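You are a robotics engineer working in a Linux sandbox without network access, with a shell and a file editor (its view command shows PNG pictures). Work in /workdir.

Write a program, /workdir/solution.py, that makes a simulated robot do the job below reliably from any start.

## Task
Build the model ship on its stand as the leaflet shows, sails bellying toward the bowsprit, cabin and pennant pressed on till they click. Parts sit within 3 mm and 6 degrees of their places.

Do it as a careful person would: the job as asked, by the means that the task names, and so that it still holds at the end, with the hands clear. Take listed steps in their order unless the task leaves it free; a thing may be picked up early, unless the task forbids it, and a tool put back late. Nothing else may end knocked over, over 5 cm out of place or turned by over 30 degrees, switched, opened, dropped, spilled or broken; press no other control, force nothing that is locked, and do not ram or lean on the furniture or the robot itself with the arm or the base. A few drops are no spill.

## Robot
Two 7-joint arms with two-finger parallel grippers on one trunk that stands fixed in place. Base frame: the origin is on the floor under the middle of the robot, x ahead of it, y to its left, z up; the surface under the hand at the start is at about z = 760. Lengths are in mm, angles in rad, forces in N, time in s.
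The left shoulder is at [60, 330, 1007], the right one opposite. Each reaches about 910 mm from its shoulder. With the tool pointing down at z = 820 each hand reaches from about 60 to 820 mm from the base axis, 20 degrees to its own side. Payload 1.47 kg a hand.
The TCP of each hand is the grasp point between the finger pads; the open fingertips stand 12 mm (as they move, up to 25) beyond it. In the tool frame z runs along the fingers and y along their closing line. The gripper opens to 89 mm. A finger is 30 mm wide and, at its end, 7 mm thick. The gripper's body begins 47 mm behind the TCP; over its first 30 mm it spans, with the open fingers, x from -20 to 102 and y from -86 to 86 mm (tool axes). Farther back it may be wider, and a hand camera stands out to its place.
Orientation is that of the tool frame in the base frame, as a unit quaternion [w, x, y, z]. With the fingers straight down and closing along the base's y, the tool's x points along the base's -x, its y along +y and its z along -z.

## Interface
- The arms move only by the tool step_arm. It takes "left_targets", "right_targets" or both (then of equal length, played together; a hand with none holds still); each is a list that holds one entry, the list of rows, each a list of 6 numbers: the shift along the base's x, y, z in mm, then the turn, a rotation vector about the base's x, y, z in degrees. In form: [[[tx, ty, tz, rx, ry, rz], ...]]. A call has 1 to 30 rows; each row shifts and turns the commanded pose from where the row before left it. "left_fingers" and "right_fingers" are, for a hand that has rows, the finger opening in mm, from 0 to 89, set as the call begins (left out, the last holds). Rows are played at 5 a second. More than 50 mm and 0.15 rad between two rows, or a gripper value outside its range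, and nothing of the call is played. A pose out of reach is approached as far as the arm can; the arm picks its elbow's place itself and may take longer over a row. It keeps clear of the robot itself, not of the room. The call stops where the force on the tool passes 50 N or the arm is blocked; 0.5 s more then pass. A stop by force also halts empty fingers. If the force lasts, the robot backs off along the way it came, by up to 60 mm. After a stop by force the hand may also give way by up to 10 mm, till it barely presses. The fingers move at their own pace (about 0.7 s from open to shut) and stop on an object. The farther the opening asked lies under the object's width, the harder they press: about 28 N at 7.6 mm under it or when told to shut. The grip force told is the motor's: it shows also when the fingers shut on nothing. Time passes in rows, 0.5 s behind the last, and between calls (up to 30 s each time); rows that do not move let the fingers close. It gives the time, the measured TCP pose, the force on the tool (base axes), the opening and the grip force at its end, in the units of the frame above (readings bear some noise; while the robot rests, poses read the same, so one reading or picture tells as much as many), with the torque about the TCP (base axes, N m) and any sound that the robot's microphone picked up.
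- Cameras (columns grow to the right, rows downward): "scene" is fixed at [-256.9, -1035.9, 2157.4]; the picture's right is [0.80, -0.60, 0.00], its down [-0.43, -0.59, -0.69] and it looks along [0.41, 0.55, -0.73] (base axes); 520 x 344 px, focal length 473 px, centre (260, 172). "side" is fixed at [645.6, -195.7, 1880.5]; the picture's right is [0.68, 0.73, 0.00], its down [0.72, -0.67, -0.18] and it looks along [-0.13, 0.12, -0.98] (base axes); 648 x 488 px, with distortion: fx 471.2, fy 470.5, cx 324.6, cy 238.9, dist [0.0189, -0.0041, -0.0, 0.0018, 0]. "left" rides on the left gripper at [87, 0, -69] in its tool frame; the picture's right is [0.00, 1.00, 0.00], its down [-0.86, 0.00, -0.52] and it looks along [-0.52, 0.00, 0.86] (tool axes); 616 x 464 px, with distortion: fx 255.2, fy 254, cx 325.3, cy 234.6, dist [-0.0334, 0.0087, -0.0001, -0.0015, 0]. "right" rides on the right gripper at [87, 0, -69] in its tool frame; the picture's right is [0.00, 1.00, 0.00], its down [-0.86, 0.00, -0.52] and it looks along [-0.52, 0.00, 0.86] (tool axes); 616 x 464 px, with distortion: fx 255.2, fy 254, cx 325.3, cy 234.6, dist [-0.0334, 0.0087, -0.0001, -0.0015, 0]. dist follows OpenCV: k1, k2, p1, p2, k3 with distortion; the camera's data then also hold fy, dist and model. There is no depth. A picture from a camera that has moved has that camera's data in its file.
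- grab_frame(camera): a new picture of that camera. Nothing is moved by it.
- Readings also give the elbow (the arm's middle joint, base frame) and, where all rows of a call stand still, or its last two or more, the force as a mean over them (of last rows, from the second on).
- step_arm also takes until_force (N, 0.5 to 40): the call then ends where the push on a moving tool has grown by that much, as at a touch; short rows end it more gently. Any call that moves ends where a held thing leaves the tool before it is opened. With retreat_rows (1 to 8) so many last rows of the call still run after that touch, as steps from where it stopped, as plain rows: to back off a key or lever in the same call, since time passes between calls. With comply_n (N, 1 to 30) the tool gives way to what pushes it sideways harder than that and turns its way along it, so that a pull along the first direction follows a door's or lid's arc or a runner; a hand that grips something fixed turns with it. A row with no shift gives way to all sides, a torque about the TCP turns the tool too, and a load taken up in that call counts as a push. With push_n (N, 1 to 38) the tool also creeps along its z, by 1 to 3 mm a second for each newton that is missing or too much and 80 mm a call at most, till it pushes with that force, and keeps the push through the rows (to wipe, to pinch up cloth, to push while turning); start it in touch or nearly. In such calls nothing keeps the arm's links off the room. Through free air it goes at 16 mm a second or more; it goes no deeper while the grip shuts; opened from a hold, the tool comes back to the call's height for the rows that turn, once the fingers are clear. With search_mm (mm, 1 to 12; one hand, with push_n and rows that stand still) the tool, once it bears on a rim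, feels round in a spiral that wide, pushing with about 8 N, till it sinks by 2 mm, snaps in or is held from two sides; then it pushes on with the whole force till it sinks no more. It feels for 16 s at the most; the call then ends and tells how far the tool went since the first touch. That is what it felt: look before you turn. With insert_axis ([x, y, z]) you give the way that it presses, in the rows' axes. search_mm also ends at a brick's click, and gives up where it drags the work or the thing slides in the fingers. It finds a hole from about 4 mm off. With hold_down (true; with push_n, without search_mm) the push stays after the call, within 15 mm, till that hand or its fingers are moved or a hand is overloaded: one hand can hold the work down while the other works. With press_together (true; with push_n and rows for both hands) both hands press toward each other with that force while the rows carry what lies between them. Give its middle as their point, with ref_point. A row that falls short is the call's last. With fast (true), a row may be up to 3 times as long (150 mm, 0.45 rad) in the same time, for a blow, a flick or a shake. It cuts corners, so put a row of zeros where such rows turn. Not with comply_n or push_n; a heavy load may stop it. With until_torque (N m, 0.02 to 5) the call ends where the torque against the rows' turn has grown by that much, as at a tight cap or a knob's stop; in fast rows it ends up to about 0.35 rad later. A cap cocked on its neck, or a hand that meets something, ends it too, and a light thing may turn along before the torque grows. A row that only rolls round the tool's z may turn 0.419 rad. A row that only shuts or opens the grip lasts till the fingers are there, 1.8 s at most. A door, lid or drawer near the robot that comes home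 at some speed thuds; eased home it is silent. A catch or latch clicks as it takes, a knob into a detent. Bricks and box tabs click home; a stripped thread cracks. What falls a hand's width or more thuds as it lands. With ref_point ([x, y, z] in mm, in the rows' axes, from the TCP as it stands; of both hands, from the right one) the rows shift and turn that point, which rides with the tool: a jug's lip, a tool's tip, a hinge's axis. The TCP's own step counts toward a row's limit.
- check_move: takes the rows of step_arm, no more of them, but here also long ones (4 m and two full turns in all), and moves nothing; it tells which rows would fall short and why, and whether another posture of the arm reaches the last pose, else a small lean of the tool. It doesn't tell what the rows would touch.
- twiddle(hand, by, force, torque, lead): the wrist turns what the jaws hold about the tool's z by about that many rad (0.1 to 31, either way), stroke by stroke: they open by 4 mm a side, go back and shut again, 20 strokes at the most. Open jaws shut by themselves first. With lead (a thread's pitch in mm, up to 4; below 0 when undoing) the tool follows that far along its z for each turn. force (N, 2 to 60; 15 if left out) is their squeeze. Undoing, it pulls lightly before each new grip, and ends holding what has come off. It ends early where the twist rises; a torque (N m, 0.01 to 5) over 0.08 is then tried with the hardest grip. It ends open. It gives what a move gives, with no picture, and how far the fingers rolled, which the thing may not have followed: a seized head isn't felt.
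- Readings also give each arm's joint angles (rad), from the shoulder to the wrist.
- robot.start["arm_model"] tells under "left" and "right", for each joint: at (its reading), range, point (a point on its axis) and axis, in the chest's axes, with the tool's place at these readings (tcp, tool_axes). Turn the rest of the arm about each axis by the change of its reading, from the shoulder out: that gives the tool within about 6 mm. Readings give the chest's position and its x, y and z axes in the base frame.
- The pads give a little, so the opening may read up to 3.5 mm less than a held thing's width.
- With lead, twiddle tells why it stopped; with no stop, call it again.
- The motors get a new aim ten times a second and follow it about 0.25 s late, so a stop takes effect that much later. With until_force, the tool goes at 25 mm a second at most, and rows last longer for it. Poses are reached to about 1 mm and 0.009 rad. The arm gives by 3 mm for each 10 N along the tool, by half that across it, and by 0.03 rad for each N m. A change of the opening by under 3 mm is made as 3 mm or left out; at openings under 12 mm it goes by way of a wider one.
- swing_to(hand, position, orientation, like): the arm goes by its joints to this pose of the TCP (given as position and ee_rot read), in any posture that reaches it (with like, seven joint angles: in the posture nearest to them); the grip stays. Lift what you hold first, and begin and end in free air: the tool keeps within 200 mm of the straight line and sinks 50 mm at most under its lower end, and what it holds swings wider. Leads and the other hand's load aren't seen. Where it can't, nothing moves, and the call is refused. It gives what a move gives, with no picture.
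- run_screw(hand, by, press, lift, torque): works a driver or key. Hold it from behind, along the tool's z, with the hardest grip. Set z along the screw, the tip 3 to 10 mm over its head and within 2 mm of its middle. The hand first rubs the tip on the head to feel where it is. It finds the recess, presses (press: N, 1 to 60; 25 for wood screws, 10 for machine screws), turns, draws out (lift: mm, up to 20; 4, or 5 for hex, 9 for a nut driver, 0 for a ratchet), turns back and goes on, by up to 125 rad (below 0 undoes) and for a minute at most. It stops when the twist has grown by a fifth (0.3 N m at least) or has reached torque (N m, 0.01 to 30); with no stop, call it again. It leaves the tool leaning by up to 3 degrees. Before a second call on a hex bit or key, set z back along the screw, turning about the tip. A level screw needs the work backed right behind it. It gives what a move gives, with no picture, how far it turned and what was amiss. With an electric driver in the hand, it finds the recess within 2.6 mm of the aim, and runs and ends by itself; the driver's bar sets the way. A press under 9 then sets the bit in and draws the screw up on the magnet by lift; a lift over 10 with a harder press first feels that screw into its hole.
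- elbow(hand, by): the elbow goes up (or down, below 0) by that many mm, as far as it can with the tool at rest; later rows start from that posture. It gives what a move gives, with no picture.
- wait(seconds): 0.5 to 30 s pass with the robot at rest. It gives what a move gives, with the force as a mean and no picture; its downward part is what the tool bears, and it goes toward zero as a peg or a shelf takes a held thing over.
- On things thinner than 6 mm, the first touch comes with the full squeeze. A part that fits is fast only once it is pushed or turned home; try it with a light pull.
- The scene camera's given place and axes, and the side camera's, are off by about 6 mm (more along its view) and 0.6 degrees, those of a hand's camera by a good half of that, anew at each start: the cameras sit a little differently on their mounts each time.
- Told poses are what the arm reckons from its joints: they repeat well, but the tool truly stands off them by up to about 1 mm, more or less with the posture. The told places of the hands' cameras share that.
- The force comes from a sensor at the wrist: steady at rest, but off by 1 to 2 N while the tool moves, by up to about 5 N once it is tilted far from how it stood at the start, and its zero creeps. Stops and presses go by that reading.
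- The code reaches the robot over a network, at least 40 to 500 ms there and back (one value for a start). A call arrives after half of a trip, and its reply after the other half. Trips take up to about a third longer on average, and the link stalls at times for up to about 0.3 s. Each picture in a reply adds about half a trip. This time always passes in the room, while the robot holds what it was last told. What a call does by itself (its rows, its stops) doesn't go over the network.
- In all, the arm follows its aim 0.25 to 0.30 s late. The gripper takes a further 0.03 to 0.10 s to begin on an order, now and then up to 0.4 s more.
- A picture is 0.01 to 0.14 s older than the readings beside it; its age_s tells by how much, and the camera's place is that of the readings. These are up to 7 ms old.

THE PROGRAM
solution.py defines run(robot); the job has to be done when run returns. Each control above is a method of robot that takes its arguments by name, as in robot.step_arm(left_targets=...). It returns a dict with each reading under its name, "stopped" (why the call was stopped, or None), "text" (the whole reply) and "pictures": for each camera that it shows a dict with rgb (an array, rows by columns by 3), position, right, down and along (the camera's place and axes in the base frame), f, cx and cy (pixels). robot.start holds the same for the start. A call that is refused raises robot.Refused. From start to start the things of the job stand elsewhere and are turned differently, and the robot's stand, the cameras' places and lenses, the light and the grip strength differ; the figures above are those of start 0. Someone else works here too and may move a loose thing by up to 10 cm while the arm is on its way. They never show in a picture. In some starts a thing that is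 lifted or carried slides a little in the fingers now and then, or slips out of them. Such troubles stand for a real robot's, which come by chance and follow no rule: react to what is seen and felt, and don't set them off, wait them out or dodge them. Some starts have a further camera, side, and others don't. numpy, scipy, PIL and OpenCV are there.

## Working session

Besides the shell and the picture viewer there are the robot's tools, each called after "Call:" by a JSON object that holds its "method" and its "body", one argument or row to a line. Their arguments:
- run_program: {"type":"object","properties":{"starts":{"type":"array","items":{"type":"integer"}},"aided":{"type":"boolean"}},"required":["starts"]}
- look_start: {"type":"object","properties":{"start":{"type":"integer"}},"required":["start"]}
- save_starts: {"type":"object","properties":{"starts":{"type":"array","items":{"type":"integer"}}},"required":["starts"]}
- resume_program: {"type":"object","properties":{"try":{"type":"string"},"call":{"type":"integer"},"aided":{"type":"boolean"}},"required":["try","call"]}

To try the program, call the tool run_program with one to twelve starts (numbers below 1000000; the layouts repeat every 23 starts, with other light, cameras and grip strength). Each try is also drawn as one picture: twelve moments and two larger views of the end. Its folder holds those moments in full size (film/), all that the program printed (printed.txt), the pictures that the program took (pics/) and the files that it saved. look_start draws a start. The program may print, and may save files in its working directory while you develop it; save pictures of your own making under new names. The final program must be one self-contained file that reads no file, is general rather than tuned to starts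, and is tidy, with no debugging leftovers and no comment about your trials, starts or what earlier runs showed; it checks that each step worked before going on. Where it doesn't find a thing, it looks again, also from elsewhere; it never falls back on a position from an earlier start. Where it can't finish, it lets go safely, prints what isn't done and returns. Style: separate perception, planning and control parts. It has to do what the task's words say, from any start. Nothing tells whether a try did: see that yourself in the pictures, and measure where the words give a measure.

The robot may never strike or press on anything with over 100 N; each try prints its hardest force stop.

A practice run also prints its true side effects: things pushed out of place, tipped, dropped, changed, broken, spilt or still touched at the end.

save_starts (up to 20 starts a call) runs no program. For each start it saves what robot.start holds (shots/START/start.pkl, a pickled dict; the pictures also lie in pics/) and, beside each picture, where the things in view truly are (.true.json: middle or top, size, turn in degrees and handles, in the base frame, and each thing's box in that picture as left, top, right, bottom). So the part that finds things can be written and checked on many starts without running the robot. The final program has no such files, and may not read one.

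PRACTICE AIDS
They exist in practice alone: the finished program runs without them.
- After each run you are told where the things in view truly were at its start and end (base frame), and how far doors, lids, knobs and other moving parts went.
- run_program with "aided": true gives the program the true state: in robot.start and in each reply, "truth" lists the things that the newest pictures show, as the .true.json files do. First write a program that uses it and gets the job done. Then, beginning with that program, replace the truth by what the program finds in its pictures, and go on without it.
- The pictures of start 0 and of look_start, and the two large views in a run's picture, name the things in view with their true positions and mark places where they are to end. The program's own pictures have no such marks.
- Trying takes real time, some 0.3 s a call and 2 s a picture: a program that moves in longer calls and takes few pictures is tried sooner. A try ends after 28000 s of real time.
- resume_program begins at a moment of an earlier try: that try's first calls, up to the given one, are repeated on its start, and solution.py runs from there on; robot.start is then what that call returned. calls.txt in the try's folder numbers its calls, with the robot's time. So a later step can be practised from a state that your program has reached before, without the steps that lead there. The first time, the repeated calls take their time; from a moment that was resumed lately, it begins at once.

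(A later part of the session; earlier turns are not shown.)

```bash
cd /workdir && cat src/c_vision3.py src/e_control.py
```

```text
def habits_of(name):
    """How a part may lie, the likeliest way first: as usual, tumbled, or tumbled onto the ship."""
    habit, frame = HABITS[name], turn(Z, -BRACE * (name in MAST_HOLES))
    faces = [(face @ frame, 15) for face in FACES]
    tumbled = replace(habit, colours=habit.colours + ("white",) * (name == "hull"), rests=faces, heights=(TABLE - 3, BOARD + 12))
    return habit, tumbled, replace(tumbled, heights=(BOARD + 12, TABLE + KEEL + DECK + 12))


LEVEL = Slack((5, 5, 1.5), (0.3, 0.3, 5))
LOOSE = Slack(6, 9)
SEATED = Slack(3, 3)
IN_HAND = Slack((3, 0.8, 3), (3, 6, 3), np.array([0, 0, 18.0]))
WIDE, NARROW = (9, 6, 4, 3, 2), (6, 4, 3, 2)
# The share of a part's outline that is borne out when it is surely found, and that under which it is not found.
SURE = {"stand": 0.6, "hull": 0.6, "cabin": 0.5, "bowsprit": 0.52, "pennant": 0.45, **dict.fromkeys(MAST_HOLES, 0.6)}
LIKELY = {name: share - 0.14 for name, share in SURE.items()}


@dataclass
class Sighting:
    """A body fitted to views, the share of its outline that they bear out, and that outline's length."""
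    body: Body = None
    share: float = 0.0
    count: int = 0

    def merit(self):
        return self.share * self.count ** 0.3


def best_of(sightings):
    return max(sightings, key=Sighting.merit, default=Sighting())


def examine(views, body, slack, known, spans=NARROW):
    body = replace(body)
    views = [view for view in views if view.covers(view.pixels(carry(body.seen_from(view), body.shape.corners)), 10).any()]
    return Sighting(body, *agreement(fit(views, {body: slack}, known, spans)))


def identify(views, shape, habit, region, known):
    """The best sighting of a shape in a region."""
    slack = LOOSE if any(wobble for _, wobble in habit.rests) else LEVEL
    return best_of(examine(views, Body(shape, pose), slack, known) for pose, _ in search(views, shape, habit, region, known))


def around(point, reach):
    return point[:2] - reach, point[:2] + reach


def ground_map(views, colour, xs, ys, height):
    """For a grid on a level plane: whether any view shows this colour there."""
    spots = box(xs, ys, (height,))
    ground = [COLOURS.index(name) for name in (colour, "cloth", "wood", "white")]
    found = np.zeros(len(spots), bool)
    for view in views:
        points = carry(inverse(view.eye()), spots)
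        pixels = view.pixels(points)
        shades = view.sample(pixels.reshape(len(xs), len(ys), 2)).reshape(-1, 1, 3) * view.camera.gain
        off = unlikeness(shades, ground)
        found |= view.covers(pixels, 5) & (points[:, 2] > 0) & (off[:, 0] <= off.min(1)) & (off[:, 0] < 25)
    return found.reshape(len(xs), len(ys))


def find_boards(views):
    """The two parts boards, the left one first."""
    grid, shape = 5, SHAPES["board"]
    xs, ys = np.arange(250, 900, grid), np.arange(-750, 700, grid)
    wood, cloth = ground_map(views, "wood", xs, ys, BOARD), ground_map(views, "cloth", xs, ys, TABLE)
    size = (shape.half_size[:2] * 2 / grid).astype(int)
    inside, outside = (cv2.boxFilter(np.float32(wood) - cloth, -1, tuple(size + rim), normalize=False,
                                     borderType=cv2.BORDER_CONSTANT) for rim in (0, 8))
    score, boards = 2 * inside - outside, []
    for side in (1, -1):
        row, column = np.unravel_index(np.argmax(np.where(side * ys > 50, score, -np.inf)), score.shape)
        board = Body(shape, shift(xs[row], ys[column], TABLE) @ turn(Z, -90))
        fit(views, {board: Slack((15, 15, 0.1), (0.01, 0.01, 6))}, spans=(18, 12, 6, 3))
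        boards.append(board)
    return boards


def find_leaflet(views, boards):
    """How far ahead the leaflet's foot is: where the cloth ends behind the gap between the boards."""
    x, y = np.mean([board.pose[:2, 3] for board in boards], 0)
    xs = np.arange(x + 110, x + 330, 2)
    cloth = ground_map(views, "cloth", xs, np.arange(y - 190, y + 160, 5), TABLE).mean(1) > 0.15
    return xs[np.argmax(np.convolve(~cloth, np.ones(25), "valid"))]


def obstacle(*clouds):
    return Shape([Piece("obstacle", "white", cloud, 0) for cloud in clouds])


def extruded(outline, side, height):
    return np.array([(x, side * y, z) for x, y in outline for z in (0, height)], float)


CHOCKS = obstacle(*[box(10, 10, (0, 23)) + place for place in box((-55, 15), (27, 93), (0,))])
RACK = obstacle(box((-130, 90), (-12, 32), (0, 29)))
TABLE_TOP = obstacle(box((250, 1300), 1200, (TABLE - 200, TABLE)))
# About the middle of the leaflet's foot: the leaflet, and on either side the cards, baskets, crates and plates.
BACKDROP = obstacle(np.vstack([box((0, 300), 225, (0,)), box((135, 300), 225, (265,))]),
                    box((255, 600), 700, (0, 700)),
                    *[extruded(outline, side, height) for side, nudge in ((1, 0), (-1, 55)) for outline, height in (
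                        ([(-80, 610 + nudge), (-25, 420 + nudge), (75, 280 + nudge), (185, 215), (300, 215), (300, 900), (-80, 900)], 105),
                        ([(90, 620), (255, 320), (255, 1200), (20, 1200), (20, 740)], 500),
                        ([(-320, 640), (-80, 640), (-80, 1100), (-320, 1100)], 30))])
WHOLE_TABLE = ((280, -800), (900, 700))
SEARCH_ORDER = ("stand", "hull", "tall mast", "middle mast", "short mast", "cabin", "bowsprit", "pennant")


class Scene:
    """What is believed about the room, and how views bring that up to date.

    parts holds the parts whose poses are known and lost the last known places of the others.
    built lists the parts of the ship so far; they move along with the stand.
    """

    def __init__(self):
        self.parts, self.lost, self.built = {}, {}, []
        self.boards, self.fixtures = [], [Body(TABLE_TOP, np.eye(4))]
        self.front = self.back = self.centre = 0.0

    # ---- what is known

    def others(self, *names):
        return [body for name, body in self.parts.items() if name not in names]

    def resting(self, *but):
        return [body for body in self.others(*but) if not body.hand]

    def loose(self, *but):
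        """The names of the parts that lie about."""
        return [name for name, body in self.parts.items() if not body.hand and name not in (*self.built, *but)]

    def load(self, hand):
        """The name of the part that a hand holds, if any."""
        return next((name for name, body in self.parts.items() if body.hand == hand), None)

    def middle(self, name):
        return carry(self.parts[name].pose, SHAPES[name].centre)

    def seat(self, name):
        return self.parts[BASES[name]].pose @ SEATS[name]

    def ground(self, points):
        """The height of the board or table under each point."""
        over = [within(carry(inverse(board.pose), points), around(np.zeros(2), board.shape.half_size[:2])) for board in self.boards]
        return np.where(np.any(over, 0), BOARD, TABLE)

    def ship(self, *but):
        """The built parts as one rigid body."""
        pose = self.parts["stand"].pose
        return Body(Shape([replace(piece, points=carry(inverse(pose) @ self.parts[name].pose, piece.points))
                           for name in self.built if name not in but for piece in SHAPES[name].pieces]), pose)

    def move_ship(self, pose):
        change = pose @ inverse(self.parts["stand"].pose)
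        for name in self.built:
            self.parts[name].pose = change @ self.parts[name].pose

    def unbuild(self, name):
        """A part no longer counts as built, and what sat on it is lost."""
        if name in self.built:
            self.built.remove(name)
        for rider in [other for other in self.built if BASES.get(other) == name]:
            self.lose(rider, self.middle(rider))

    def lose(self, name, place):
        self.unbuild(name)
        self.parts.pop(name, None)
        self.lost[name] = np.array(place)

    @contextmanager
    def supposing(self, poses):
        """Lets parts rest at other poses for a while."""
        actual = self.parts
        self.parts = {**actual, **{name: Body(SHAPES[name], pose) for name, pose in poses.items()}}
        try:
            yield
        finally:
            self.parts = actual

    # ---- what views tell

    def furnish(self, boards, back):
        self.boards, self.back = boards, back
        self.front = min(carry(board.pose, board.shape.corners)[:, 0].min() for board in boards)
        self.centre = np.mean([board.pose[1, 3] for board in boards])
        self.fixtures += boards + [Body(CHOCKS, boards[0].pose), Body(RACK, boards[1].pose),
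                                   Body(BACKDROP, shift(back, self.centre - 8, TABLE))]

    def survey(self, views):
        """Finds the boards, the leaflet and the parts, and with them how the cameras sit."""
        boards = find_boards(views)
        self.furnish(boards, find_leaflet(views, boards))
        for name in SEARCH_ORDER:
            if not self.locate(name, views, WHOLE_TABLE):
                self.lose(name, boards[name in MAST_HOLES].pose[:3, 3])
        fit(views, {body: LEVEL if lean(body.pose) < 1 else LOOSE for body in self.others()}, spans=(3, 2, 2), calibrate=True)

    def flattened(self, sighting, views, known):
        """A sighting of a nearly upright part as standing flat on the ground, if the views allow that."""
        body = sighting.body
        if body and lean(body.pose) < 25:
            middle = carry(body.pose, body.shape.centre)
            pose = turn(Z, heading(body.pose))
            pose[:3, 3] = np.r_[(middle - carry(pose, body.shape.centre))[:2], self.ground(middle)]
            if abs(pose[2, 3] - body.pose[2, 3]) < 10:
                flat = examine(views, Body(body.shape, pose), LEVEL, known)
                return flat if flat.share > sighting.share - 0.05 else sighting
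        return sighting

    def locate(self, name, views, region=None, needed=LIKELY):
        """Measures a resting part; if it is not where it was, searches a region for it. Tells whether it is found."""
        known, best = self.others(name), Sighting()
        if name in self.parts:
            best = self.flattened(examine(views, self.parts[name], LOOSE, known, WIDE), views, known)
        for habit in habits_of(name):
            if best.share < SURE[name]:
                rival = identify(views, SHAPES[name], habit, region or around(self.middle(name), 150), known)
                best = best_of([best, self.flattened(rival, views, known)])
        if best.share > needed[name]:
            self.parts[name] = best.body
            self.lost.pop(name, None)
        return best.share > needed[name]

    def locate_ship(self, views):
        """Measures the ship; if it is not where it was, searches round there. Tells whether it is found."""
        ship, known = self.ship(), self.others(*self.built)
        ship.pose = shift(*ship.pose[:2, 3], TABLE) @ turn(Z, heading(ship.pose))
        best = examine(views, ship, LEVEL, known, WIDE)
        if best.share < SURE["stand"]:
            habit = replace(HABITS["stand"], colours=("oak", "white") if "hull" in self.built else ("brass",))
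            best = best_of([best, identify(views, ship.shape, habit, around(ship.pose[:3, 3], 150), known)])
        if best.share > LIKELY["stand"]:
            self.move_ship(best.body.pose)
        return best.share > LIKELY["stand"]

    def review(self, name, views):
        """Brings the loose parts next to a part up to date, as far as the views show them."""
        for other in self.loose(name):
            if np.linalg.norm(self.middle(other) - self.middle(name)) < SHAPES[name].radius + SHAPES[other].radius + 50:
                if examine(views, self.parts[other], SEATED, self.others(other), (2,)).count > 120:
                    self.locate(other, views, needed=SURE)

    def track(self, name, views):
        """Measures how a held part sits in the fingers, where it may have slid or swung."""
        part, known = self.parts[name], self.others(name)
        best = examine(views, part, IN_HAND, known, WIDE)
        if best.share < SURE[name]:
            slips = [motion(np.r_[x, 0, z, 0, np.radians(swing), 0], IN_HAND.pivot) @ part.pose
                     for x, z, swing in itertools.product((-6, 0, 6), (-6, 0, 6, 12), (-32, -16, 0, 16, 32))]
            slips += [part.pose @ turn(Z, spin) for spin in (-45, -30, -15, 15, 30, 45)]
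            rival = best_of(examine(views[-1:], replace(part, pose=pose), IN_HAND, known, (8, 4, 3)) for pose in slips)
            rival = examine(views, rival.body, IN_HAND, known)
            best = rival if rival.merit() > 1.15 * best.merit() else best
        if best.share > LIKELY[name]:
            self.parts[name] = best.body

    def measure(self, views, slacks, spans):
        """Fits the named parts, each by itself, along with the rest of the ship. Gives their sightings."""
        ship, bodies = self.ship(*slacks), {name: replace(self.parts[name]) for name in slacks}
        outlines = fit(views, {ship: LEVEL, **{bodies[name]: slack for name, slack in slacks.items()}},
                       self.others(*slacks, *self.built), spans)
        sightings = {name: Sighting(body, *agreement([outline for outline in outlines if outline.body is body]))
                     for name, body in {**bodies, "ship": ship}.items()}
        if sightings.pop("ship").share > LIKELY["stand"]:
            self.move_ship(ship.pose)
        return sightings

    def align(self, name, views):
        """Measures a held part and what it goes onto in the same views."""
        slacks = {name: IN_HAND, **({"tall mast": SEATED} if name == "pennant" else {})}
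        for other, sighting in self.measure(views, slacks, NARROW).items():
            if sighting.share > LIKELY[other]:
                self.parts[other] = sighting.body

    def judge(self, name, views):
        """How a built part sits: True if on its seat, False if not, None if the views do not tell."""
        base = {"tall mast": SEATED} if name == "pennant" else {}
        found = self.measure(views, {name: SEATED, **base}, WIDE)
        if min(sighting.share - LIKELY[other] for other, sighting in found.items()) < 0:
            return None
        self.parts.update({other: sighting.body for other, sighting in found.items()})
        seated = np.less(gap_between(self.seat(name), self.parts[name].pose), (3.5, 6)).all()
        if seated and name not in MAST_HOLES and not base:
            self.parts[name].pose = self.seat(name)
        return bool(seated)


# ======================================================================================
# Control
# ======================================================================================

STILL = np.zeros(6)


class Rig:
    """The robot's controls, its latest readings, and the poses that its hands were last told."""

    def __init__(self, robot):
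        self.robot, self.readings = robot, dict(robot.start)
        self.cameras = {hand: Camera(hand, robot.start["pictures"][hand], self.tool(hand)) for hand in HANDS}
        self.aims = {hand: self.tool(hand) for hand in HANDS}
        self.clicks = 0

    def call(self, control, **arguments):
        try:
            reply = getattr(self.robot, control)(**arguments)
        except self.robot.Refused as refusal:
            raise Setback(f"{control} was refused: {refusal}") from None
        self.readings.update(reply)
        self.clicks += any(sound in str(reply.get("heard")) for sound in ("snap", "click"))
        return reply

    def tool(self, hand):
        axes = Rotation.from_quat(np.roll(self.readings[f"{hand}_ee_rot"], -1)).as_matrix()
        return pose_of(axes, self.readings[f"{hand}_position"])

    def joints(self, hand):
        return np.array(self.readings[f"{hand}_joint angles"])

    def opening(self, hand):
        return self.readings[f"{hand}_gripper_width"]

    def force(self, hand):
        return np.array(self.readings[f"{hand}_force"])

    def view(self, hand):
        """A picture, taken once the arm has come to rest."""
        self.call("wait", seconds=0.5)
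        rgb = self.call("grab_frame", camera=hand)["pictures"][hand]["rgb"]
        return View(self.cameras[hand], rgb, {h: self.tool(h) for h in HANDS}, {h: self.opening(h) for h in HANDS})

    def step(self, hand, step, count=1, **options):
        """Plays rows that each make this step (mm and rad); tells why it was stopped, if it was."""
        rows = [np.r_[step[:3], np.degrees(step[3:])].tolist()] * count
        stopped = self.call("step_arm", **{f"{hand}_targets": [rows]}, **options)["stopped"]
        aim = self.aims[hand]
        if stopped and "until_force" in options and "as was asked" in stopped:
            count = (self.tool(hand) - aim)[:3, 3] @ step[:3] / (step[:3] @ step[:3])
        elif stopped or "push_n" in options:
            aim, count = self.tool(hand), 0
        self.aims[hand] = motion(step * count, aim[:3, 3]) @ aim
        return stopped

    def fingers(self, hand, opening):
        self.step(hand, STILL, **{f"{hand}_fingers": float(opening)})

    def swing(self, hand, tool, joints):
        orientation = np.roll(Rotation.from_matrix(tool[:3, :3]).as_quat(), 1)
        stopped = self.call("swing_to", hand=hand, position=tool[:3, 3].tolist(), orientation=orientation.tolist(),
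                            like=joints.tolist())["stopped"]
        self.aims[hand] = self.tool(hand) if stopped else tool
        if stopped:
            raise Setback(stopped)

    def line(self, hand, tool, pace, **options):
        """Goes straight to a pose at so many mm a row; tells why it was stopped, if it was."""
        step = step_between(self.aims[hand], tool)
        count = int(max(np.linalg.norm(step[:3]) / pace, np.linalg.norm(step[3:]) / min(0.1, pace / 100))) + 1
        for done in range(0, count, 30):
            stopped = self.step(hand, step / count, min(30, count - done), **options)
            if stopped:
                return stopped
        return None

    def slide(self, hand, tool, pace=20.0, near=0.1):
        """Goes straight to a pose through free air, unless it is that near already."""
        if np.less(gap_between(self.aims[hand], tool), (near, near / 3)).all():
            return
        for _ in range(2):
            stopped = self.line(hand, tool, pace)
            if stopped:
                raise Setback(stopped)
            if np.less(gap_between(self.tool(hand), tool), (3.5, 1.5)).all():
                return
            self.aims[hand] = self.tool(hand)
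        raise Setback("the arm fell short")

    def touch(self, hand, tool, force, pace=1.5):
        """Goes slowly toward a pose till it meets something; tells how far it stayed short."""
        stopped = self.line(hand, tool, pace, until_force=float(force))
        if stopped and "as was asked" not in stopped:
            raise Setback(stopped)
        return gap_between(self.tool(hand), tool)[0]

    def press(self, hand, force, lowest, free, stride=1.5):
        """Presses straight down till there is a click or this force, or the tool sinks to the lowest height.

        free is the force that the hand reads when it touches nothing. The arm would also push
        sideways as it bends, so it is steered to where that push is nil.
        """
        clicks = self.clicks
        for _ in range(int(force / stride) + 4):
            push = self.force(hand) - free
            if self.clicks > clicks or push[2] > force or self.tool(hand)[2, 3] < lowest:
                break
            stopped = self.step(hand, np.r_[np.clip(0.15 * push[:2], -1, 1), -stride, 0, 0, 0] / 2, 2)
            if stopped:
                raise Setback(stopped)
        return self.clicks > clicks
```

```bash
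cd /workdir && sed -n 1,330p src/d_planning.py
```

```text
# ======================================================================================
# Planning
# ======================================================================================

DOWN = turn(Y, 180)
SIDES = {"left": 1, "right": -1}
OTHER = {"left": "right", "right": "left"}
LEVERS = np.array([700, 700, 500, 500, 300, 400, 120])
BACK_OFF = 65.0
LIFT = 45.0
HOVER = 28.0
FREE_AIR = 24.0
MARGIN = 20.0


class Setback(Exception):
    """Something did not go as planned."""


class Arm:
    """An arm's kinematics, for many postures at once."""

    def __init__(self, start, hand):
        model = start["arm_model"][hand]
        chest = pose_of(np.transpose(start["chest axes"]), start["chest position"])
        self.zero = np.array(model["at"])
        self.low, self.high = np.transpose(model["range"]) + [[0.12], [-0.12]]
        self.low[3], self.high[3] = 0.55, 2.6
        self.points = carry(chest, model["point"])
        self.axes = unit(np.array(model["axis"]) @ chest[:3, :3].T)
        self.tool = chest @ pose_of(np.transpose(model["tool_axes"]), model["tcp"])
        self.parked = self.postures(shift(400, SIDES[hand] * 560, 1120) @ DOWN)[0][0]

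    def forward(self, joints):
        """The tool's poses, and the points and directions of the joints' axes."""
        angles = np.atleast_2d(joints) - self.zero
        link = np.tile(np.eye(4), (len(angles), 1, 1))
        points, axes = np.empty((2, len(angles), 7, 3))
        for index, (point, axis) in enumerate(zip(self.points, self.axes)):
            points[:, index], axes[:, index] = link[:, :3, :3] @ point + link[:, :3, 3], link[:, :3, :3] @ axis
            cross, angle = np.cross(np.eye(3), axis), angles[:, index, None, None]
            link[:, :3, :3] = link[:, :3, :3] @ (np.eye(3) + np.sin(angle) * cross + (1 - np.cos(angle)) * cross @ cross)
            link[:, :3, 3] = points[:, index] - link[:, :3, :3] @ point
        return link @ self.tool, points, axes

    def tool_at(self, joints):
        return self.forward(joints)[0][0]

    def strain(self, joints):
        """How awkward postures are, and how that changes with each joint."""
        weights = np.array([0.15, 0.05, 0.5, 0, 0.05, 0, 0])
        over = np.maximum(joints - self.high + 0.45, 0) + np.minimum(joints - self.low - 0.45, 0)
        return (weights * joints ** 2 + 8 * over ** 2).sum(-1), weights * joints + 8 * over

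    def solve(self, tools, joints, rounds=26, ease=0.2):
        """Postures near the given ones that put the tool at these poses, and whether they do."""
        tools, joints = np.reshape(tools, (-1, 4, 4)), np.array(joints, float, ndmin=2)
        for left in range(rounds, -1, -1):
            reached, points, axes = self.forward(joints)
            spin = Rotation.from_matrix(tools[:, :3, :3] @ reached[:, :3, :3].transpose(0, 2, 1)).as_rotvec()
            error = np.c_[(tools - reached)[:, :3, 3] / 300, spin]
            if not left:
                return joints, np.abs(error).max(1) < 0.003
            effect = np.concatenate([np.cross(axes, reached[:, None, :3, 3] - points) / 300, axes], 2)
            relief = -self.strain(joints)[1] * (ease if left > 6 else 0)
            system = effect.transpose(0, 2, 1) @ effect + np.eye(6) * (0.003 if left > 6 else 1e-4)
            missing = error - np.einsum("nj,njk->nk", relief, effect)
            step = relief + (effect @ np.linalg.solve(system, missing[..., None]))[..., 0]
            joints = joints + step * np.minimum(1, 0.5 / (np.abs(step).max(1, keepdims=True) + 1e-9))
            if ease and left > 12:
                joints[:, 6] = (joints[:, 6] + np.pi) % (2 * np.pi) - np.pi
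                joints[:, :6] = joints[:, :6].clip(self.low[:6], self.high[:6])
            else:
                joints = joints.clip(self.low, self.high)

    def postures(self, tools):
        """For each pose of the tool the easiest posture and its strain, which is endless out of reach."""
        tools = np.reshape(tools, (-1, 4, 4))
        wrists = carry(shift(*-self.points[0]), tools[:, :3, 3] - 200 * tools[:, :3, 2])
        seeds = np.tile([0, 0.3, 0, 1.5, 0, 1.2, 0], (3, len(tools), 1))
        seeds[..., 0] = np.arctan2(wrists[:, 1], wrists[:, 0]) * np.sign(self.axes[0, 2])
        seeds[..., 4] = np.array([0, -1.2, 1.2])[:, None]
        seeds, tools = seeds.reshape(-1, 7), np.tile(tools, (3, 1, 1))
        tool_axes = self.forward(seeds)[0][:, :3, :2]
        roll = np.einsum("nij,ni->jn", tool_axes, tools[:, :3, 0])
        seeds[:, 6] = np.arctan2(roll[1], roll[0]) * np.sign(self.axes[6] @ self.tool[:3, 2])
        joints, reached = self.solve(tools, seeds)
        strains = np.where(reached, self.strain(joints)[0], np.inf).reshape(3, -1)
        return joints.reshape(3, -1, 7)[strains.argmin(0), np.arange(strains.shape[1])], strains.min(0)

    def follows(self, joints, tool):
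        """Whether the arm gets from a posture to a nearby pose of the tool without a large change."""
        end, reached = self.solve(tool, joints, rounds=8, ease=0)
        return reached[0] and np.abs(end - joints).max() < 1.0

    def bones(self, joints):
        """The ends of the rods that stand for the arm's links."""
        return self.forward(joints)[1][0, [1, 2, 3, 4, 6]]


def gap(one, other, limit):
    """How far apart two bodies in the room are, as far as that is under the limit."""
    relative = inverse(one.pose) @ other.pose
    if np.linalg.norm(carry(relative, other.shape.centre) - one.shape.centre) > one.shape.radius + other.shape.radius + limit:
        return limit
    limit = one.shape.nearest(carry(relative, other.shape.wire), limit)
    return limit if limit <= 0 else other.shape.nearest(carry(inverse(relative), one.shape.wire), limit)


def clearance(bodies, obstacles, limit):
    for body, other in itertools.product(bodies, obstacles):
        limit = gap(body, other, limit)
        if limit <= 0:
            break
    return limit


def backed(tool, distance):
    return tool @ shift(z=-distance)


def raised(pose, height):
    return shift(z=height) @ pose


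@dataclass(eq=False)
class Grasp:
    """The tool's pose in a part's frame. A firm grasp suits putting the part on."""
    pose: np.ndarray
    width: float
    opening: float
    cost: float
    firm: bool

    def approach(self, part_pose, distances=(0, 20, 40, BACK_OFF)):
        """The open gripper on its way to the part."""
        return [Body(gripper(self.opening), backed(part_pose @ self.pose, distance)) for distance in distances]

    def suits(self, name):
        """Whether the gripper meets the part with its pads alone, and only where it is meant to."""
        part = Body(SOLIDS[name], np.eye(4))
        return (clearance(self.approach(part.pose, (0, 25)), [part], 2) > 0.8
                and gap(Body(gripper(self.width + 3), self.pose), part, 2) > 0.3)


@dataclass
class Pinch:
    """A place where a part can be gripped.

    The fingers close along a line through the point, and come from the way, pitched about that line
    by so many degrees at most. Their tips pass the point by depth. Where the part is round, both
    directions may be spun about its upright axis.
    """
    point: tuple
    closing: np.ndarray
    way: np.ndarray
    width: float
    depth: float
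    pitch: float
    cost: float = 0.0
    firm: bool = False
    spare: float = 14.0
    round: bool = False

    def grasp(self, spin, pitch, side, offset, depth):
        """The grasp with the point off the pads' middle by offset, toward their leading corner."""
        closing, way = carry(turn(Z, spin), [self.closing, self.way])
        along = carry(turn(closing, pitch), way)
        axes = np.c_[np.cross(side * closing, along), side * closing, along]
        place = self.point + axes @ (offset * (-1 if axes[:, 0] @ way > 0 else 1), 0, depth - fingertip(self.width))
        cost = self.cost + 0.06 * abs(offset) + 0.3 * (self.depth - depth) + 0.8 * min(abs(pitch) / 45, 1.5) ** 2
        return Grasp(pose_of(axes, place), self.width, min(self.width + self.spare, OPEN), cost, self.firm and abs(pitch) <= 55)

    def usual_grasps(self):
        pitches = {sign * pitch for pitch in (0, 15, 30, 45, 60, 90, 120, 150, 180) for sign in (1, -1) if pitch <= self.pitch}
        for spin, pitch, side in itertools.product(range(0, 180, 30) if self.round else (0,), sorted(pitches), (1, -1)):
            yield from (self.grasp(spin, pitch, side, offset, self.depth) for offset in ((0, 8) if pitch else (0,)))

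    def random_grasp(self, pose, random):
        """Any grasp here; on a round part that lies, the closing line is about level."""
        spin = random.uniform(0, 180) * self.round
        if self.round and lean(pose) > 40:
            spin = np.degrees(np.arctan2(pose[2, 1], pose[2, 0]) - np.arctan2(*self.closing[1::-1])) + random.normal(90, 3)
        return self.grasp(spin, random.uniform(-1, 1) * self.pitch, random.choice((1, -1)), random.uniform(-11, 11.5),
                          random.uniform(0.55, 1) * self.depth)


def pinches_of(name):
    if name == "stand":
        yield Pinch((0, 0, 10), Y, -Z, 84, 6, 30, firm=True)
        yield Pinch((0, 0, 9), Z, Y, 18.6, 25, 180, 3)
    elif name == "hull":
        for x in (-10, -70, 50):
            yield Pinch((x, 0, 37), Y, -Z, 52, 16, 180, abs(x + 10) / 30, firm=x == -10, spare=20)
            yield Pinch((x + 30, 0, 22), Z, Y, 44.5, 8, 180, 2 + abs(x + 10) / 30, spare=24)
    elif name == "cabin":
        for closing, width in ((Y, 44.7), (X, 47.1)):
            yield Pinch((0, 0, 21), closing, -Z, width, 13, 180, firm=True, spare=18)
            yield Pinch((0, 0, 4), closing, Z, width - 3, 5, 45, 2, spare=18)
        for way in (X, Y, -X, -Y):
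            yield Pinch(13 * (Z - way), Z, way, 25.9, 5, 45, 2)
    elif name == "bowsprit":
        spar = unit(np.array([0.92, 0, 0.38]))
        yield Pinch((1, 0, 10), Y, -Z, 17.7, 6.5, 180, firm=True)
        yield Pinch((-4, 0, 8), Z, Y, 16.5, 5, 180, 2)
        yield Pinch((42, 0, 22.3), Y, -spar, 4.4, 5, 180, 3)
        yield Pinch((42, 0, 22.3), np.cross(spar, Y), -spar, 4.4, 5, 180, 3)
    elif name == "pennant":
        yield Pinch((0, 0, 7.5), Y, -Z, 14.8, 5.5, 180, firm=True, spare=12, round=True)
        yield Pinch((0, 0, 3), Y, Z, 14.8, 5, 45, 1, spare=12, round=True)
        yield Pinch((0, 0, 30), Y, -Z, 3.2, 7, 180, 2.5, firm=True, spare=12)
    else:
        for depth, pitch, cost in ((10, 15, 0), (7.5, 120, 0.2)):
            yield Pinch((0, 0, MAST_HEIGHTS[name] - 9), Y, -Z, 16, depth, pitch, cost, firm=True, spare=12, round=True)
        for way in [carry(turn(Z, BRACE + roll), X) for roll in range(0, 360, 15)]:
            yield Pinch((0, 0, 20.5), np.cross(Z, way), way, 7.6, 9, 0, spare=22)
        for closing in (X, Y):
            yield Pinch((0, 0, -10), closing, Z, 10.1, 8, 120, 2)
        yield Pinch((0, 0, 1.4), Y, Z, 24.1, 6, 120, 3, round=True)
        for yard, _, _ in SAILS[name][:2]:
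            yield Pinch((0, 0, yard - 21), carry(turn(Z, BRACE), Y), carry(turn(Z, BRACE), X), 7.2, 3, 0, 3.5)


@lru_cache(maxsize=None)
def grasps_of(name):
    return [grasp for pinch in pinches_of(name) for grasp in pinch.usual_grasps() if grasp.suits(name)]


def layings_of(name):
    """The attitudes in which a part can be laid down, with their drawbacks."""
    if name in MAST_HOLES:
        return [(turn(Y, pitch) @ turn(Z, spin - BRACE), abs(pitch - 90) / 5 + spin / 90) for pitch in (90, 68) for spin in (0, 180)]
    tumbled = [face for face in FACES[1:] if np.ptp(carry(face, SHAPES[name].corners)[:, 2]) < 62]
    return [(UPRIGHT, 0)] + [(face, 3) for face in tumbled]


def goals_of(name, goal):
    return [goal, goal @ turn(Z, 180)] if name == "cabin" else [goal]


def ship_up_to(name, berth):
    """The poses of the parts before this one on a ship at the berth, and this part's own."""
    poses = {"stand": berth}
    for other in ORDER[1:ORDER.index(name) + 1]:
        poses[other] = poses[BASES[other]] @ SEATS[other]
    return poses, poses.pop(name)


def pokes(point):
    """Poses of the shut gripper in which its lowest corner is just over a point."""
    tips = gripper(0).corners
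    for spin, pitch, roll in itertools.product(range(0, 360, 45), (0, 15, 30, 45), (0, -20, 20)):
        attitude = turn(Z, spin) @ turn(Y, pitch) @ turn(X, roll) @ DOWN
        for tool in (attitude, attitude @ turn(Z, 180)) if pitch else (attitude,):
            corners = carry(tool, tips)
            touching = corners[corners[:, 2] < corners[:, 2].min() + 0.5].mean(0)
            yield Grasp(shift(*point + 2 * Z - touching) @ tool, 0, 0, pitch / 45 + abs(roll) / 20, False)


@dataclass
class Option:
    """A way for a hand to have a part that is at a given pose."""
    hand: str
    grasp: Grasp
    joints: np.ndarray
    cost: float


@dataclass
class Meeting:
    """A handover: the giver's tool pose and posture, and how the other hand takes the part."""
    tool: np.ndarray
    joints: np.ndarray
    taking: Option


@dataclass
class Plan:
    """How to fetch a part: by which picking, and with which handover if it needs one."""
    cost: float = np.inf
    picking: Option = None
    meeting: Meeting = None


class Planner:
    """Chooses grasps, places and paths from what the scene holds and where the arms are."""

    def __init__(self, start, scene, rig):
        self.arms = {hand: Arm(start, hand) for hand in HANDS}
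        self.scene, self.rig = scene, rig
        self.random, self.tried = np.random.default_rng(0), []

    # ---- clearances

    def obstacles(self, *but):
        return self.scene.fixtures + self.scene.resting(*but)

    def hand_bodies(self, hand, tool, *but):
        """A hand as it is now, with its load, at a pose of the tool."""
        loads = [Body(body.shape, tool @ body.pose) for body in self.scene.others(*but) if body.hand == hand]
        return [Body(gripper(self.rig.opening(hand)), tool)] + loads

    def links(self, hand, joints):
        bones = self.arms[hand].bones(joints)
        column = rod(bones[0] - 400 * Z, bones[0] + 70 * Z, 95)
        return Body(obstacle(column, *[rod(start, end, 55) for start, end in zip(bones, bones[1:])]), np.eye(4))

    def surroundings(self, hand, *but):
        """All that a hand must keep clear of: the room, and the other arm with its load."""
        other = OTHER[hand]
        return self.obstacles(*but) + self.hand_bodies(other, self.rig.tool(other), *but) + [self.links(other, self.rig.joints(other))]

    def arm_clearance(self, hand, joints, obstacles, limit):
        bones = self.arms[hand].bones(joints)
        spots = np.linspace(bones[:-1], bones[1:], 7).reshape(-1, 3)
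        return min(body.shape.nearest(carry(inverse(body.pose), spots), limit + 55) for body in obstacles) - 55

    def room_at(self, hand, joints, obstacles, limit):
        """How much room a hand, its load and its arm have in a posture. The load is kept back from the table's edge."""
        bodies = self.hand_bodies(hand, self.arms[hand].tool_at(joints))
        for load in bodies[1:]:
            limit = min(limit, max(carry(load.pose, load.shape.centre)[0] - self.scene.front - 15, 5))
        return clearance(bodies, obstacles, self.arm_clearance(hand, joints, obstacles, limit))

    def can_slide(self, hand, tool, margin):
        """Whether a hand can go straight to a nearby pose, with a margin or no less room than it has."""
        start, obstacles = self.rig.tool(hand), self.surroundings(hand)
        rooms = [clearance(self.hand_bodies(hand, blend(start, tool, share)), obstacles, margin)
```

```bash
cd /workdir && sed -n 331,640p src/d_planning.py
```

```text
                 for share in np.linspace(0, 1, 6)]
        return min(rooms) >= min(margin, rooms[0] - 0.5) and self.arms[hand].follows(self.rig.joints(hand), tool)

    # ---- paths

    def way_out(self, hand, joints):
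        """A posture in free air from which the tool can go straight to where it is in this posture."""
        arm, obstacles = self.arms[hand], self.surroundings(hand)
        tool, room = arm.tool_at(joints), self.room_at(hand, joints, obstacles, FREE_AIR)
        if room >= FREE_AIR:
            return joints
        ways = [Z, -tool[:3, 2]] + [unit(carry(turn(Z, angle), X) + rise * Z) for rise in (1, 0.1) for angle in range(0, 360, 30)]
        best = (room, joints)
        for way in ways:
            posture, least = joints, room
            for distance in range(10, 140, 10):
                (posture,), (reached,) = arm.solve(shift(*way * distance) @ tool, posture, rounds=3, ease=0)
                ahead = self.room_at(hand, posture, obstacles, FREE_AIR)
                least = min(least, ahead)
                if not reached or least < min(room - 1, 10):
                    break
                merit = ahead + (least - room) - distance / 50 + 10 * (ahead >= FREE_AIR)
                best = max(best, (merit, posture), key=lambda pair: pair[0])
                if ahead >= FREE_AIR:
                    break
        return best[1]

    def waypoints(self, hand, start, goal):
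        """Random postures about the way between two postures, ever farther from it."""
        arm, random = self.arms[hand], self.random
        for spread in (1, 1.5, 2, 2, 3, 3, 3, 4, 4, 4):
            seeds = start + (goal - start) * random.uniform(-0.3, 1.3, (50, 1)).clip(0, 1)
            tools = arm.forward(seeds)[0]
            tools[:, :3, 3] += random.uniform((-45, -45, -5), (45, 45, 80), (len(seeds), 3)) * spread
            tools[:, :3, :3] = Rotation.from_rotvec(random.normal(size=(len(seeds), 3)) * 0.12 * spread).as_matrix() @ tools[:, :3, :3]
            yield from arm.solve(tools, seeds, rounds=12, ease=0)[0]

    def path(self, hand, goal):
        """Postures to pass on the way to a posture, such that the joints can go straight between them."""
        start, obstacles = self.rig.joints(hand), self.surroundings(hand)
        ends = [(end, self.room_at(hand, end, obstacles, MARGIN)) for end in (start, goal)]
        if ends[1][1] <= 0:
            raise Setback("there is no room for the hand where it should go")

        def progress(one, other):
            """The share of the straight way between two postures that is free."""
            length, along, free = np.abs(other - one) @ LEVERS + 1, 0.0, 0.0
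            while free < length:
                joints = one + (other - one) * along / length
                room = self.room_at(hand, joints, obstacles, 70)
                if room < min([MARGIN] + [least - 2 + 0.06 * np.abs(joints - end) @ LEVERS for end, least in ends]):
                    break
                free, along = along, min(along + max(room, 12), length)
            return free / length

        def grow(tree, target):
            """Extends a tree of routes toward a posture; gives the new route and whether it gets there."""
            route = min(tree, key=lambda route: np.linalg.norm((route[-1] - target) * LEVERS))
            share = progress(route[-1], target)
            if share > 0.1:
                tree.append(route := route + [route[-1] + (target - route[-1]) * (1 if share == 1 else 0.8 * share)])
            return route, share == 1

        trees, routes = ([[start]], [[goal]]), []
        for index, waypoint in enumerate(itertools.chain([goal], self.waypoints(hand, start, goal))):
            one, _ = grow(trees[index % 2], waypoint)
            other, met = grow(trees[1 - index % 2], one[-1])
            if met:
                route, short = (one + other[-2::-1])[::-1 if index % 2 else 1], [0]
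                while short[-1] < len(route) - 1:
                    short.append(next(far for far in range(len(route) - 1, short[-1], -1)
                                      if far == short[-1] + 1 or progress(route[short[-1]], route[far]) == 1))
                routes.append(np.array(route)[short])
                if len(short) == 2 or len(routes) > 5:
                    break
        if not routes:
            raise Setback("there is no free path")
        return min(routes, key=lambda route: (np.abs(np.diff(route, axis=0)) @ LEVERS + 60).sum())[1:]

    def parking(self, hand):
        """A posture out of the other arm's way."""
        x = self.scene.front + 110 if self.scene.load(hand) else 400
        tools = [shift(x, SIDES[hand] * y, z) @ turn(Z, yaw) @ DOWN for yaw in (0, 180, 90, -90)
                 for y, z in ((480, 1060), (560, 1120))]
        joints, strains = self.arms[hand].postures(tools)
        costs = strains + 0.3 * np.abs(joints - self.rig.joints(hand)).sum(1)
        return joints[min(range(len(tools)), key=lambda i: (self.room_at(hand, joints[i], self.obstacles(), 30) < 30, costs[i]))]

    def vantage(self, hand, point, distance, taken=(), slopes=(45, 60, 75)):
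        """A posture from which a free hand's camera sees a point, from another side than the taken views."""
        seat, obstacles = self.rig.cameras[hand].seat, self.surroundings(hand)
        tilt = np.degrees(np.arcsin(seat[2, 2]))
        tools = np.array([shift(*point) @ turn(Z, yaw) @ turn(Y, slope - tilt - 8) @ DOWN @ pose_of(place=-carry(seat, way))
                          for yaw in range(-180, 180, 30) for slope in slopes
                          for way in [carry(turn(X, 8), distance * Z)]])
        joints, costs = self.arms[hand].postures(tools)
        eyes = tools[:, :3] @ seat[:, 3]
        costs += 0.1 * np.abs(joints - self.rig.joints(hand)).sum(1)
        for view in taken:
            costs += 8 * np.maximum(unit(eyes - point) @ unit(view.eye()[:3, 3] - point) - 0.7, 0) / 0.3
        for index in np.argsort(costs)[:np.isfinite(costs).sum()]:
            if self.room_at(hand, joints[index], obstacles, 25) >= 25:
                return joints[index]
        return None

    # ---- grasps

    @staticmethod
    def from_above(pose, grasps):
        """The grasps that come down on a part at this pose, and stay over the table."""
        tools = [pose @ grasp.pose for grasp in grasps]
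        return [grasp for grasp, tool in zip(grasps, tools)
                if tool[2, 2] < -0.3 and carry(tool, gripper(grasp.opening).corners)[:, 2].min() > TABLE + 1]

    def options(self, pose, grasps, obstacles, height, hands=HANDS):
        """The ways to have a part at a pose, and to take it from there or set it there from a height."""
        grasps = self.from_above(pose, grasps)
        if not grasps:
            return []
        tools = np.array([pose @ grasp.pose for grasp in grasps])
        rooms, found = {}, []
        for hand in hands:
            arm, parked = self.arms[hand], self.links(OTHER[hand], self.arms[OTHER[hand]].parked)
            joints, strains = arm.postures(tools)
            for other_tools in (backed(tools, BACK_OFF), raised(tools, height)):
                others, reached = arm.solve(other_tools, joints, rounds=8, ease=0)
                strains = np.where(reached, np.maximum(strains, arm.strain(others)[0]), np.inf)
            for index in np.flatnonzero(strains < 4):
                grasp, tool = grasps[index], tools[index]
                if index not in rooms:
                    shut = [Body(gripper(grasp.width + 2), raised(tool, up)) for up in np.linspace(0, height, 4)]
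                    rooms[index] = clearance(grasp.approach(pose) + shut, obstacles, 10)
                if rooms[index] > 0.8 and self.arm_clearance(hand, joints[index], obstacles + [parked], 20) >= 20:
                    tried = sum(np.less(gap_between(tool, other), (15, 25)).all() for other in self.tried)
                    cost = grasp.cost + strains[index] + 2 * (1 + tool[2, 2]) + 0.15 * (10 - rooms[index]) + 4 * tried
                    found.append(Option(hand, grasp, joints[index], cost))
        return sorted(found, key=lambda option: option.cost)

    def mountings(self, name, goal, grasps, hands=HANDS):
        return self.options(goal, [grasp for grasp in grasps if grasp.firm], self.obstacles(name), DEPTHS[name] + HOVER, hands)

    def pickings(self, name, tries=0):
        """The ways to pick a part up with its usual grasps, and with so many random ones."""
        pose, pinches = self.scene.parts[name].pose, list(pinches_of(name))
        extra = self.from_above(pose, [pinches[index % len(pinches)].random_grasp(pose, self.random) for index in range(tries)])
        return self.options(pose, grasps_of(name) + [grasp for grasp in extra if grasp.suits(name)], self.obstacles(name), LIFT)

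    def pokings(self, hand, name, point):
        """The ways for a hand to press on a point of a part, well clear of the other arm."""
        pose, obstacles = self.scene.parts[name].pose, self.surroundings(hand)
        options = self.options(pose, list(pokes(np.array(point))), obstacles, 30, [hand])
        return sorted(options, key=lambda option: option.cost - 0.1 * clearance(option.grasp.approach(pose), obstacles[-3:], 30))

    def fetching(self, name, goal, efforts=(0, 3000)):
        """The best plan to bring a resting part to its goal."""
        plans = [Plan()]
        for tries in efforts:
            pickings = self.pickings(name, tries)
            plans += [Plan(picking.cost + mounting.cost, picking) for end in goals_of(name, goal)
                      for mounting in self.mountings(name, end, dict.fromkeys(picking.grasp for picking in pickings))
                      for picking in pickings if picking.grasp is mounting.grasp and picking.hand == mounting.hand]
            if not any(plan.cost < 5 for plan in plans):
                plans.append(self.handover(name, goal, pickings))
            if any(plan.cost < 7 for plan in plans):
                break
        return min(plans, key=lambda plan: plan.cost)

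    def handover(self, name, goal, holdings):
        """The plan with the best of the holdings from which the other hand can take the part to its goal."""
        mountings = self.mountings(name, goal, grasps_of(name))
        pairs = [(holding, mounting) for holding in holdings for mounting in mountings
                 if holding.hand != mounting.hand and holding.grasp.pose[:3, 2] @ mounting.grasp.pose[:3, 2] < 0.6]
        tries = 0
        for holding, mounting in sorted(pairs, key=lambda pair: pair[0].cost + pair[1].cost)[:3000]:
            giver, taker = holding.grasp.approach(np.eye(4)), mounting.grasp.approach(np.eye(4))
            if clearance(giver[:1], taker, 4) < 4 or clearance(giver[1:], taker[:1], 4) < 4:
                continue
            if meeting := self.meeting(name, holding, mounting, goal):
                return Plan(holding.cost + mounting.cost + 3, holding, meeting)
            if (tries := tries + 1) > 8:
                break
        return Plan()

    def meeting(self, name, giving, taking, goal):
        """Where two hands can both have a part, low over the table."""
        ways = [option.grasp.pose[:3, 2] for option in (giving, taking)]
        toward = unit(ways[0] - ways[1]) * -SIDES[giving.hand]
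        up = unit(-ways[0] - ways[1] + 0.01 * giving.grasp.pose[:3, 0])
        up = unit(up - (up @ toward) * toward)
        level = pose_of(np.array([np.cross(toward, up), toward, up])) @ shift(*-SHAPES[name].centre)
        random, front = self.random, self.scene.front
        middle = self.scene.centre
        poses = np.array([shift(*random.uniform((front + 70, middle - 330, 850), (self.scene.back - 60, middle + 330, 990)))
                          @ turn(Z, random.normal() * 25) @ turn(Y, random.uniform(-50, 10)) @ turn(X, random.normal() * 15) @ level
                          for _ in range(400)])
        (giver_joints, giver_strains), (taker_joints, taker_strains) = (
            self.arms[option.hand].postures(poses @ option.grasp.pose) for option in (giving, taking))
        middles = poses[:, :3] @ np.r_[SHAPES[name].centre, 1]
        over_ship = np.linalg.norm((middles - self.scene.parts["stand"].pose[:3, 3])[:, :2] / (150, 260), axis=1) < 1
        near_edge = np.maximum(front + 130 - middles[:, 0], 0) / 40
        ends = self.arms[giving.hand].tool_at(giving.joints), goal
        travel = sum(np.linalg.norm((middles - end[:3, 3])[:, :2], axis=1) for end in ends)
        costs = giver_strains + taker_strains + (middles[:, 2] - TABLE) / 60 + near_edge + 3 * over_ship + travel / 250
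        obstacles = self.obstacles(name)
        for index in np.argsort(costs)[:min(80, np.isfinite(costs).sum())]:
            pose = poses[index]
            hands = [option.grasp.approach(pose, (0, 1.3 * BACK_OFF)) for option in (giving, taking)]
            if (clearance(hands[0] + hands[1] + [Body(SHAPES[name], pose)], obstacles, 30) >= 30
                    and self.arm_clearance(giving.hand, giver_joints[index], obstacles + hands[1], 30) >= 30
                    and self.arm_clearance(taking.hand, taker_joints[index],
                                           obstacles + hands[0] + [self.links(giving.hand, giver_joints[index])], 30) >= 30
                    and self.arms[giving.hand].follows(giver_joints[index], hands[0][1].pose)
                    and self.arms[taking.hand].follows(taker_joints[index], hands[1][1].pose)):
                return Meeting(pose @ giving.grasp.pose, giver_joints[index], replace(taking, joints=taker_joints[index]))
        return None

    # ---- places

    def covers(self, name):
        """The loose parts that lie on a part."""
        part = self.scene.parts[name]

        def caught(lower, upper):
            return -sum(gap(Body(lower.shape, raised(lower.pose, height)), upper, 2) for height in (10, 16, 24, 34, LIFT))

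        return [other for other in self.scene.loose(name)
                if caught(part, self.scene.parts[other]) > max(caught(self.scene.parts[other], part), -8)]

    def intruders(self, berth):
        """The loose parts that lie in the room that the ship needs."""
        return [name for name in self.scene.loose("stand") if gap(Body(SHIP_ROOM, berth), self.scene.parts[name], 3) < 3]

    def cornered(self, berth):
        """The loose parts that the growing ship would keep the hands from."""
        def effort(name, tries):
            return min([option.cost for option in self.pickings(name, tries)], default=np.inf)

        found = []
        for name in self.scene.loose("stand"):
            with self.scene.supposing(ship_up_to(name, berth)[0]):
                later = effort(name, 0)
                later = effort(name, 3000) if later > 6 else later
            if later > 6 and effort(name, 3000) < later - 3:
                found.append(name)
        return found

    def berth(self):
        """A pose for the stand between the boards, where both arms reach the ship and parts lie clear of it."""
        poses = np.array([shift(x, y, TABLE) @ turn(Z, -90) for x in self.scene.front + np.arange(60, 180, 20)
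                          for y in self.scene.centre + np.arange(-60, 61, 10)])
        tops = [raised(poses, 310) @ turn(Z, yaw) @ turn(X, pitch) @ DOWN for yaw, pitch in ((0, 15), (180, -15))]
        strains = [np.minimum(*(self.arms[hand].postures(top)[1] for top in tops)).clip(0, 4) for hand in HANDS]
        fits = np.array([clearance([Body(SHAPES["stand"], pose)], self.scene.fixtures[1:], 8) for pose in poses])
        room = np.array([clearance([Body(SHIP_ROOM, pose)], self.scene.resting("stand"), 50) for pose in poses])
        return poses[np.argmin(strains[0] + 0.5 * strains[1] + 0.04 * (50 - room) + 20 * (room < 5) + 20 * (8 - fits))]

    def laybys(self, name, held, berth):
        """The easiest ways for a hand to lay a part down as it has it: their costs, options and poses."""
        shape, scene, random, ways = SHAPES[name], self.scene, self.random, []
        room = Body(SHIP_ROOM, berth)
        obstacles = scene.fixtures[3:] + scene.resting(name) + [room] * (name != "stand")
        region = (scene.front + 5, scene.centre - 550), (scene.back, scene.centre + 520)
        for attitude, drawback in layings_of(name):
            if not self.from_above(raised(attitude, 2 * TABLE), [held.grasp]):
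                continue
            poses = np.array([shift(*random.uniform(*region)) @ turn(Z, random.uniform(-180, 180)) @ attitude for _ in range(600)])
            points = shape.corners @ poses[:, :3, :3].transpose(0, 2, 1) + poses[:, None, :3, 3]
            grounds = scene.ground(points)
            poses[:, 2, 3] += grounds.max(1) - points[..., 2].min(1)
            strains = self.arms[held.hand].postures(poses @ held.grasp.pose)[1]
            costs = drawback + 2 * (np.ptp(grounds, axis=1) > 0) - np.minimum(points[..., 0].min(1) - scene.front, 50) / 25
            for index in np.flatnonzero((strains < 2) & within(points, region).all(1))[:50]:
                body = Body(shape, poses[index])
                if (near := clearance([body], obstacles, 40)) > 5:
                    cost = costs[index] - near / 20 - clearance([body], obstacles[-1:], 100) / 50
                    ways += [(cost + option.cost, option, body.pose)
                             for option in self.options(body.pose, [held.grasp], self.obstacles(name), HOVER, [held.hand])]
        return sorted(ways, key=lambda way: way[0])[:6]

    def layby(self, name, held, berth):
        """How and where to lay a part down, so that it can be fetched from there when it is due."""
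        before, goal = ship_up_to(name, berth)

        def total(way):
            with self.scene.supposing({**before, name: way[2]}):
                return way[0] + min(self.fetching(name, goal, [0]).cost, 50)

        ways = self.laybys(name, held, berth)
        if not ways:
            raise Setback(f"there is no spot for the {name}")
        return min(ways, key=total)[1:]

    def relay(self, name, berth):
        """A picking after which a part can be laid down elsewhere."""
        for picking in self.pickings(name, 3000)[:8]:
            if self.laybys(name, picking, berth):
                return picking
        raise Setback(f"there is no way to move the {name}")


SHIP_ROOM = obstacle(box(100, 42, (0, 20)), box(18, 72, (0, 60)), box((-125, 150), 45, (30, 300)))
```

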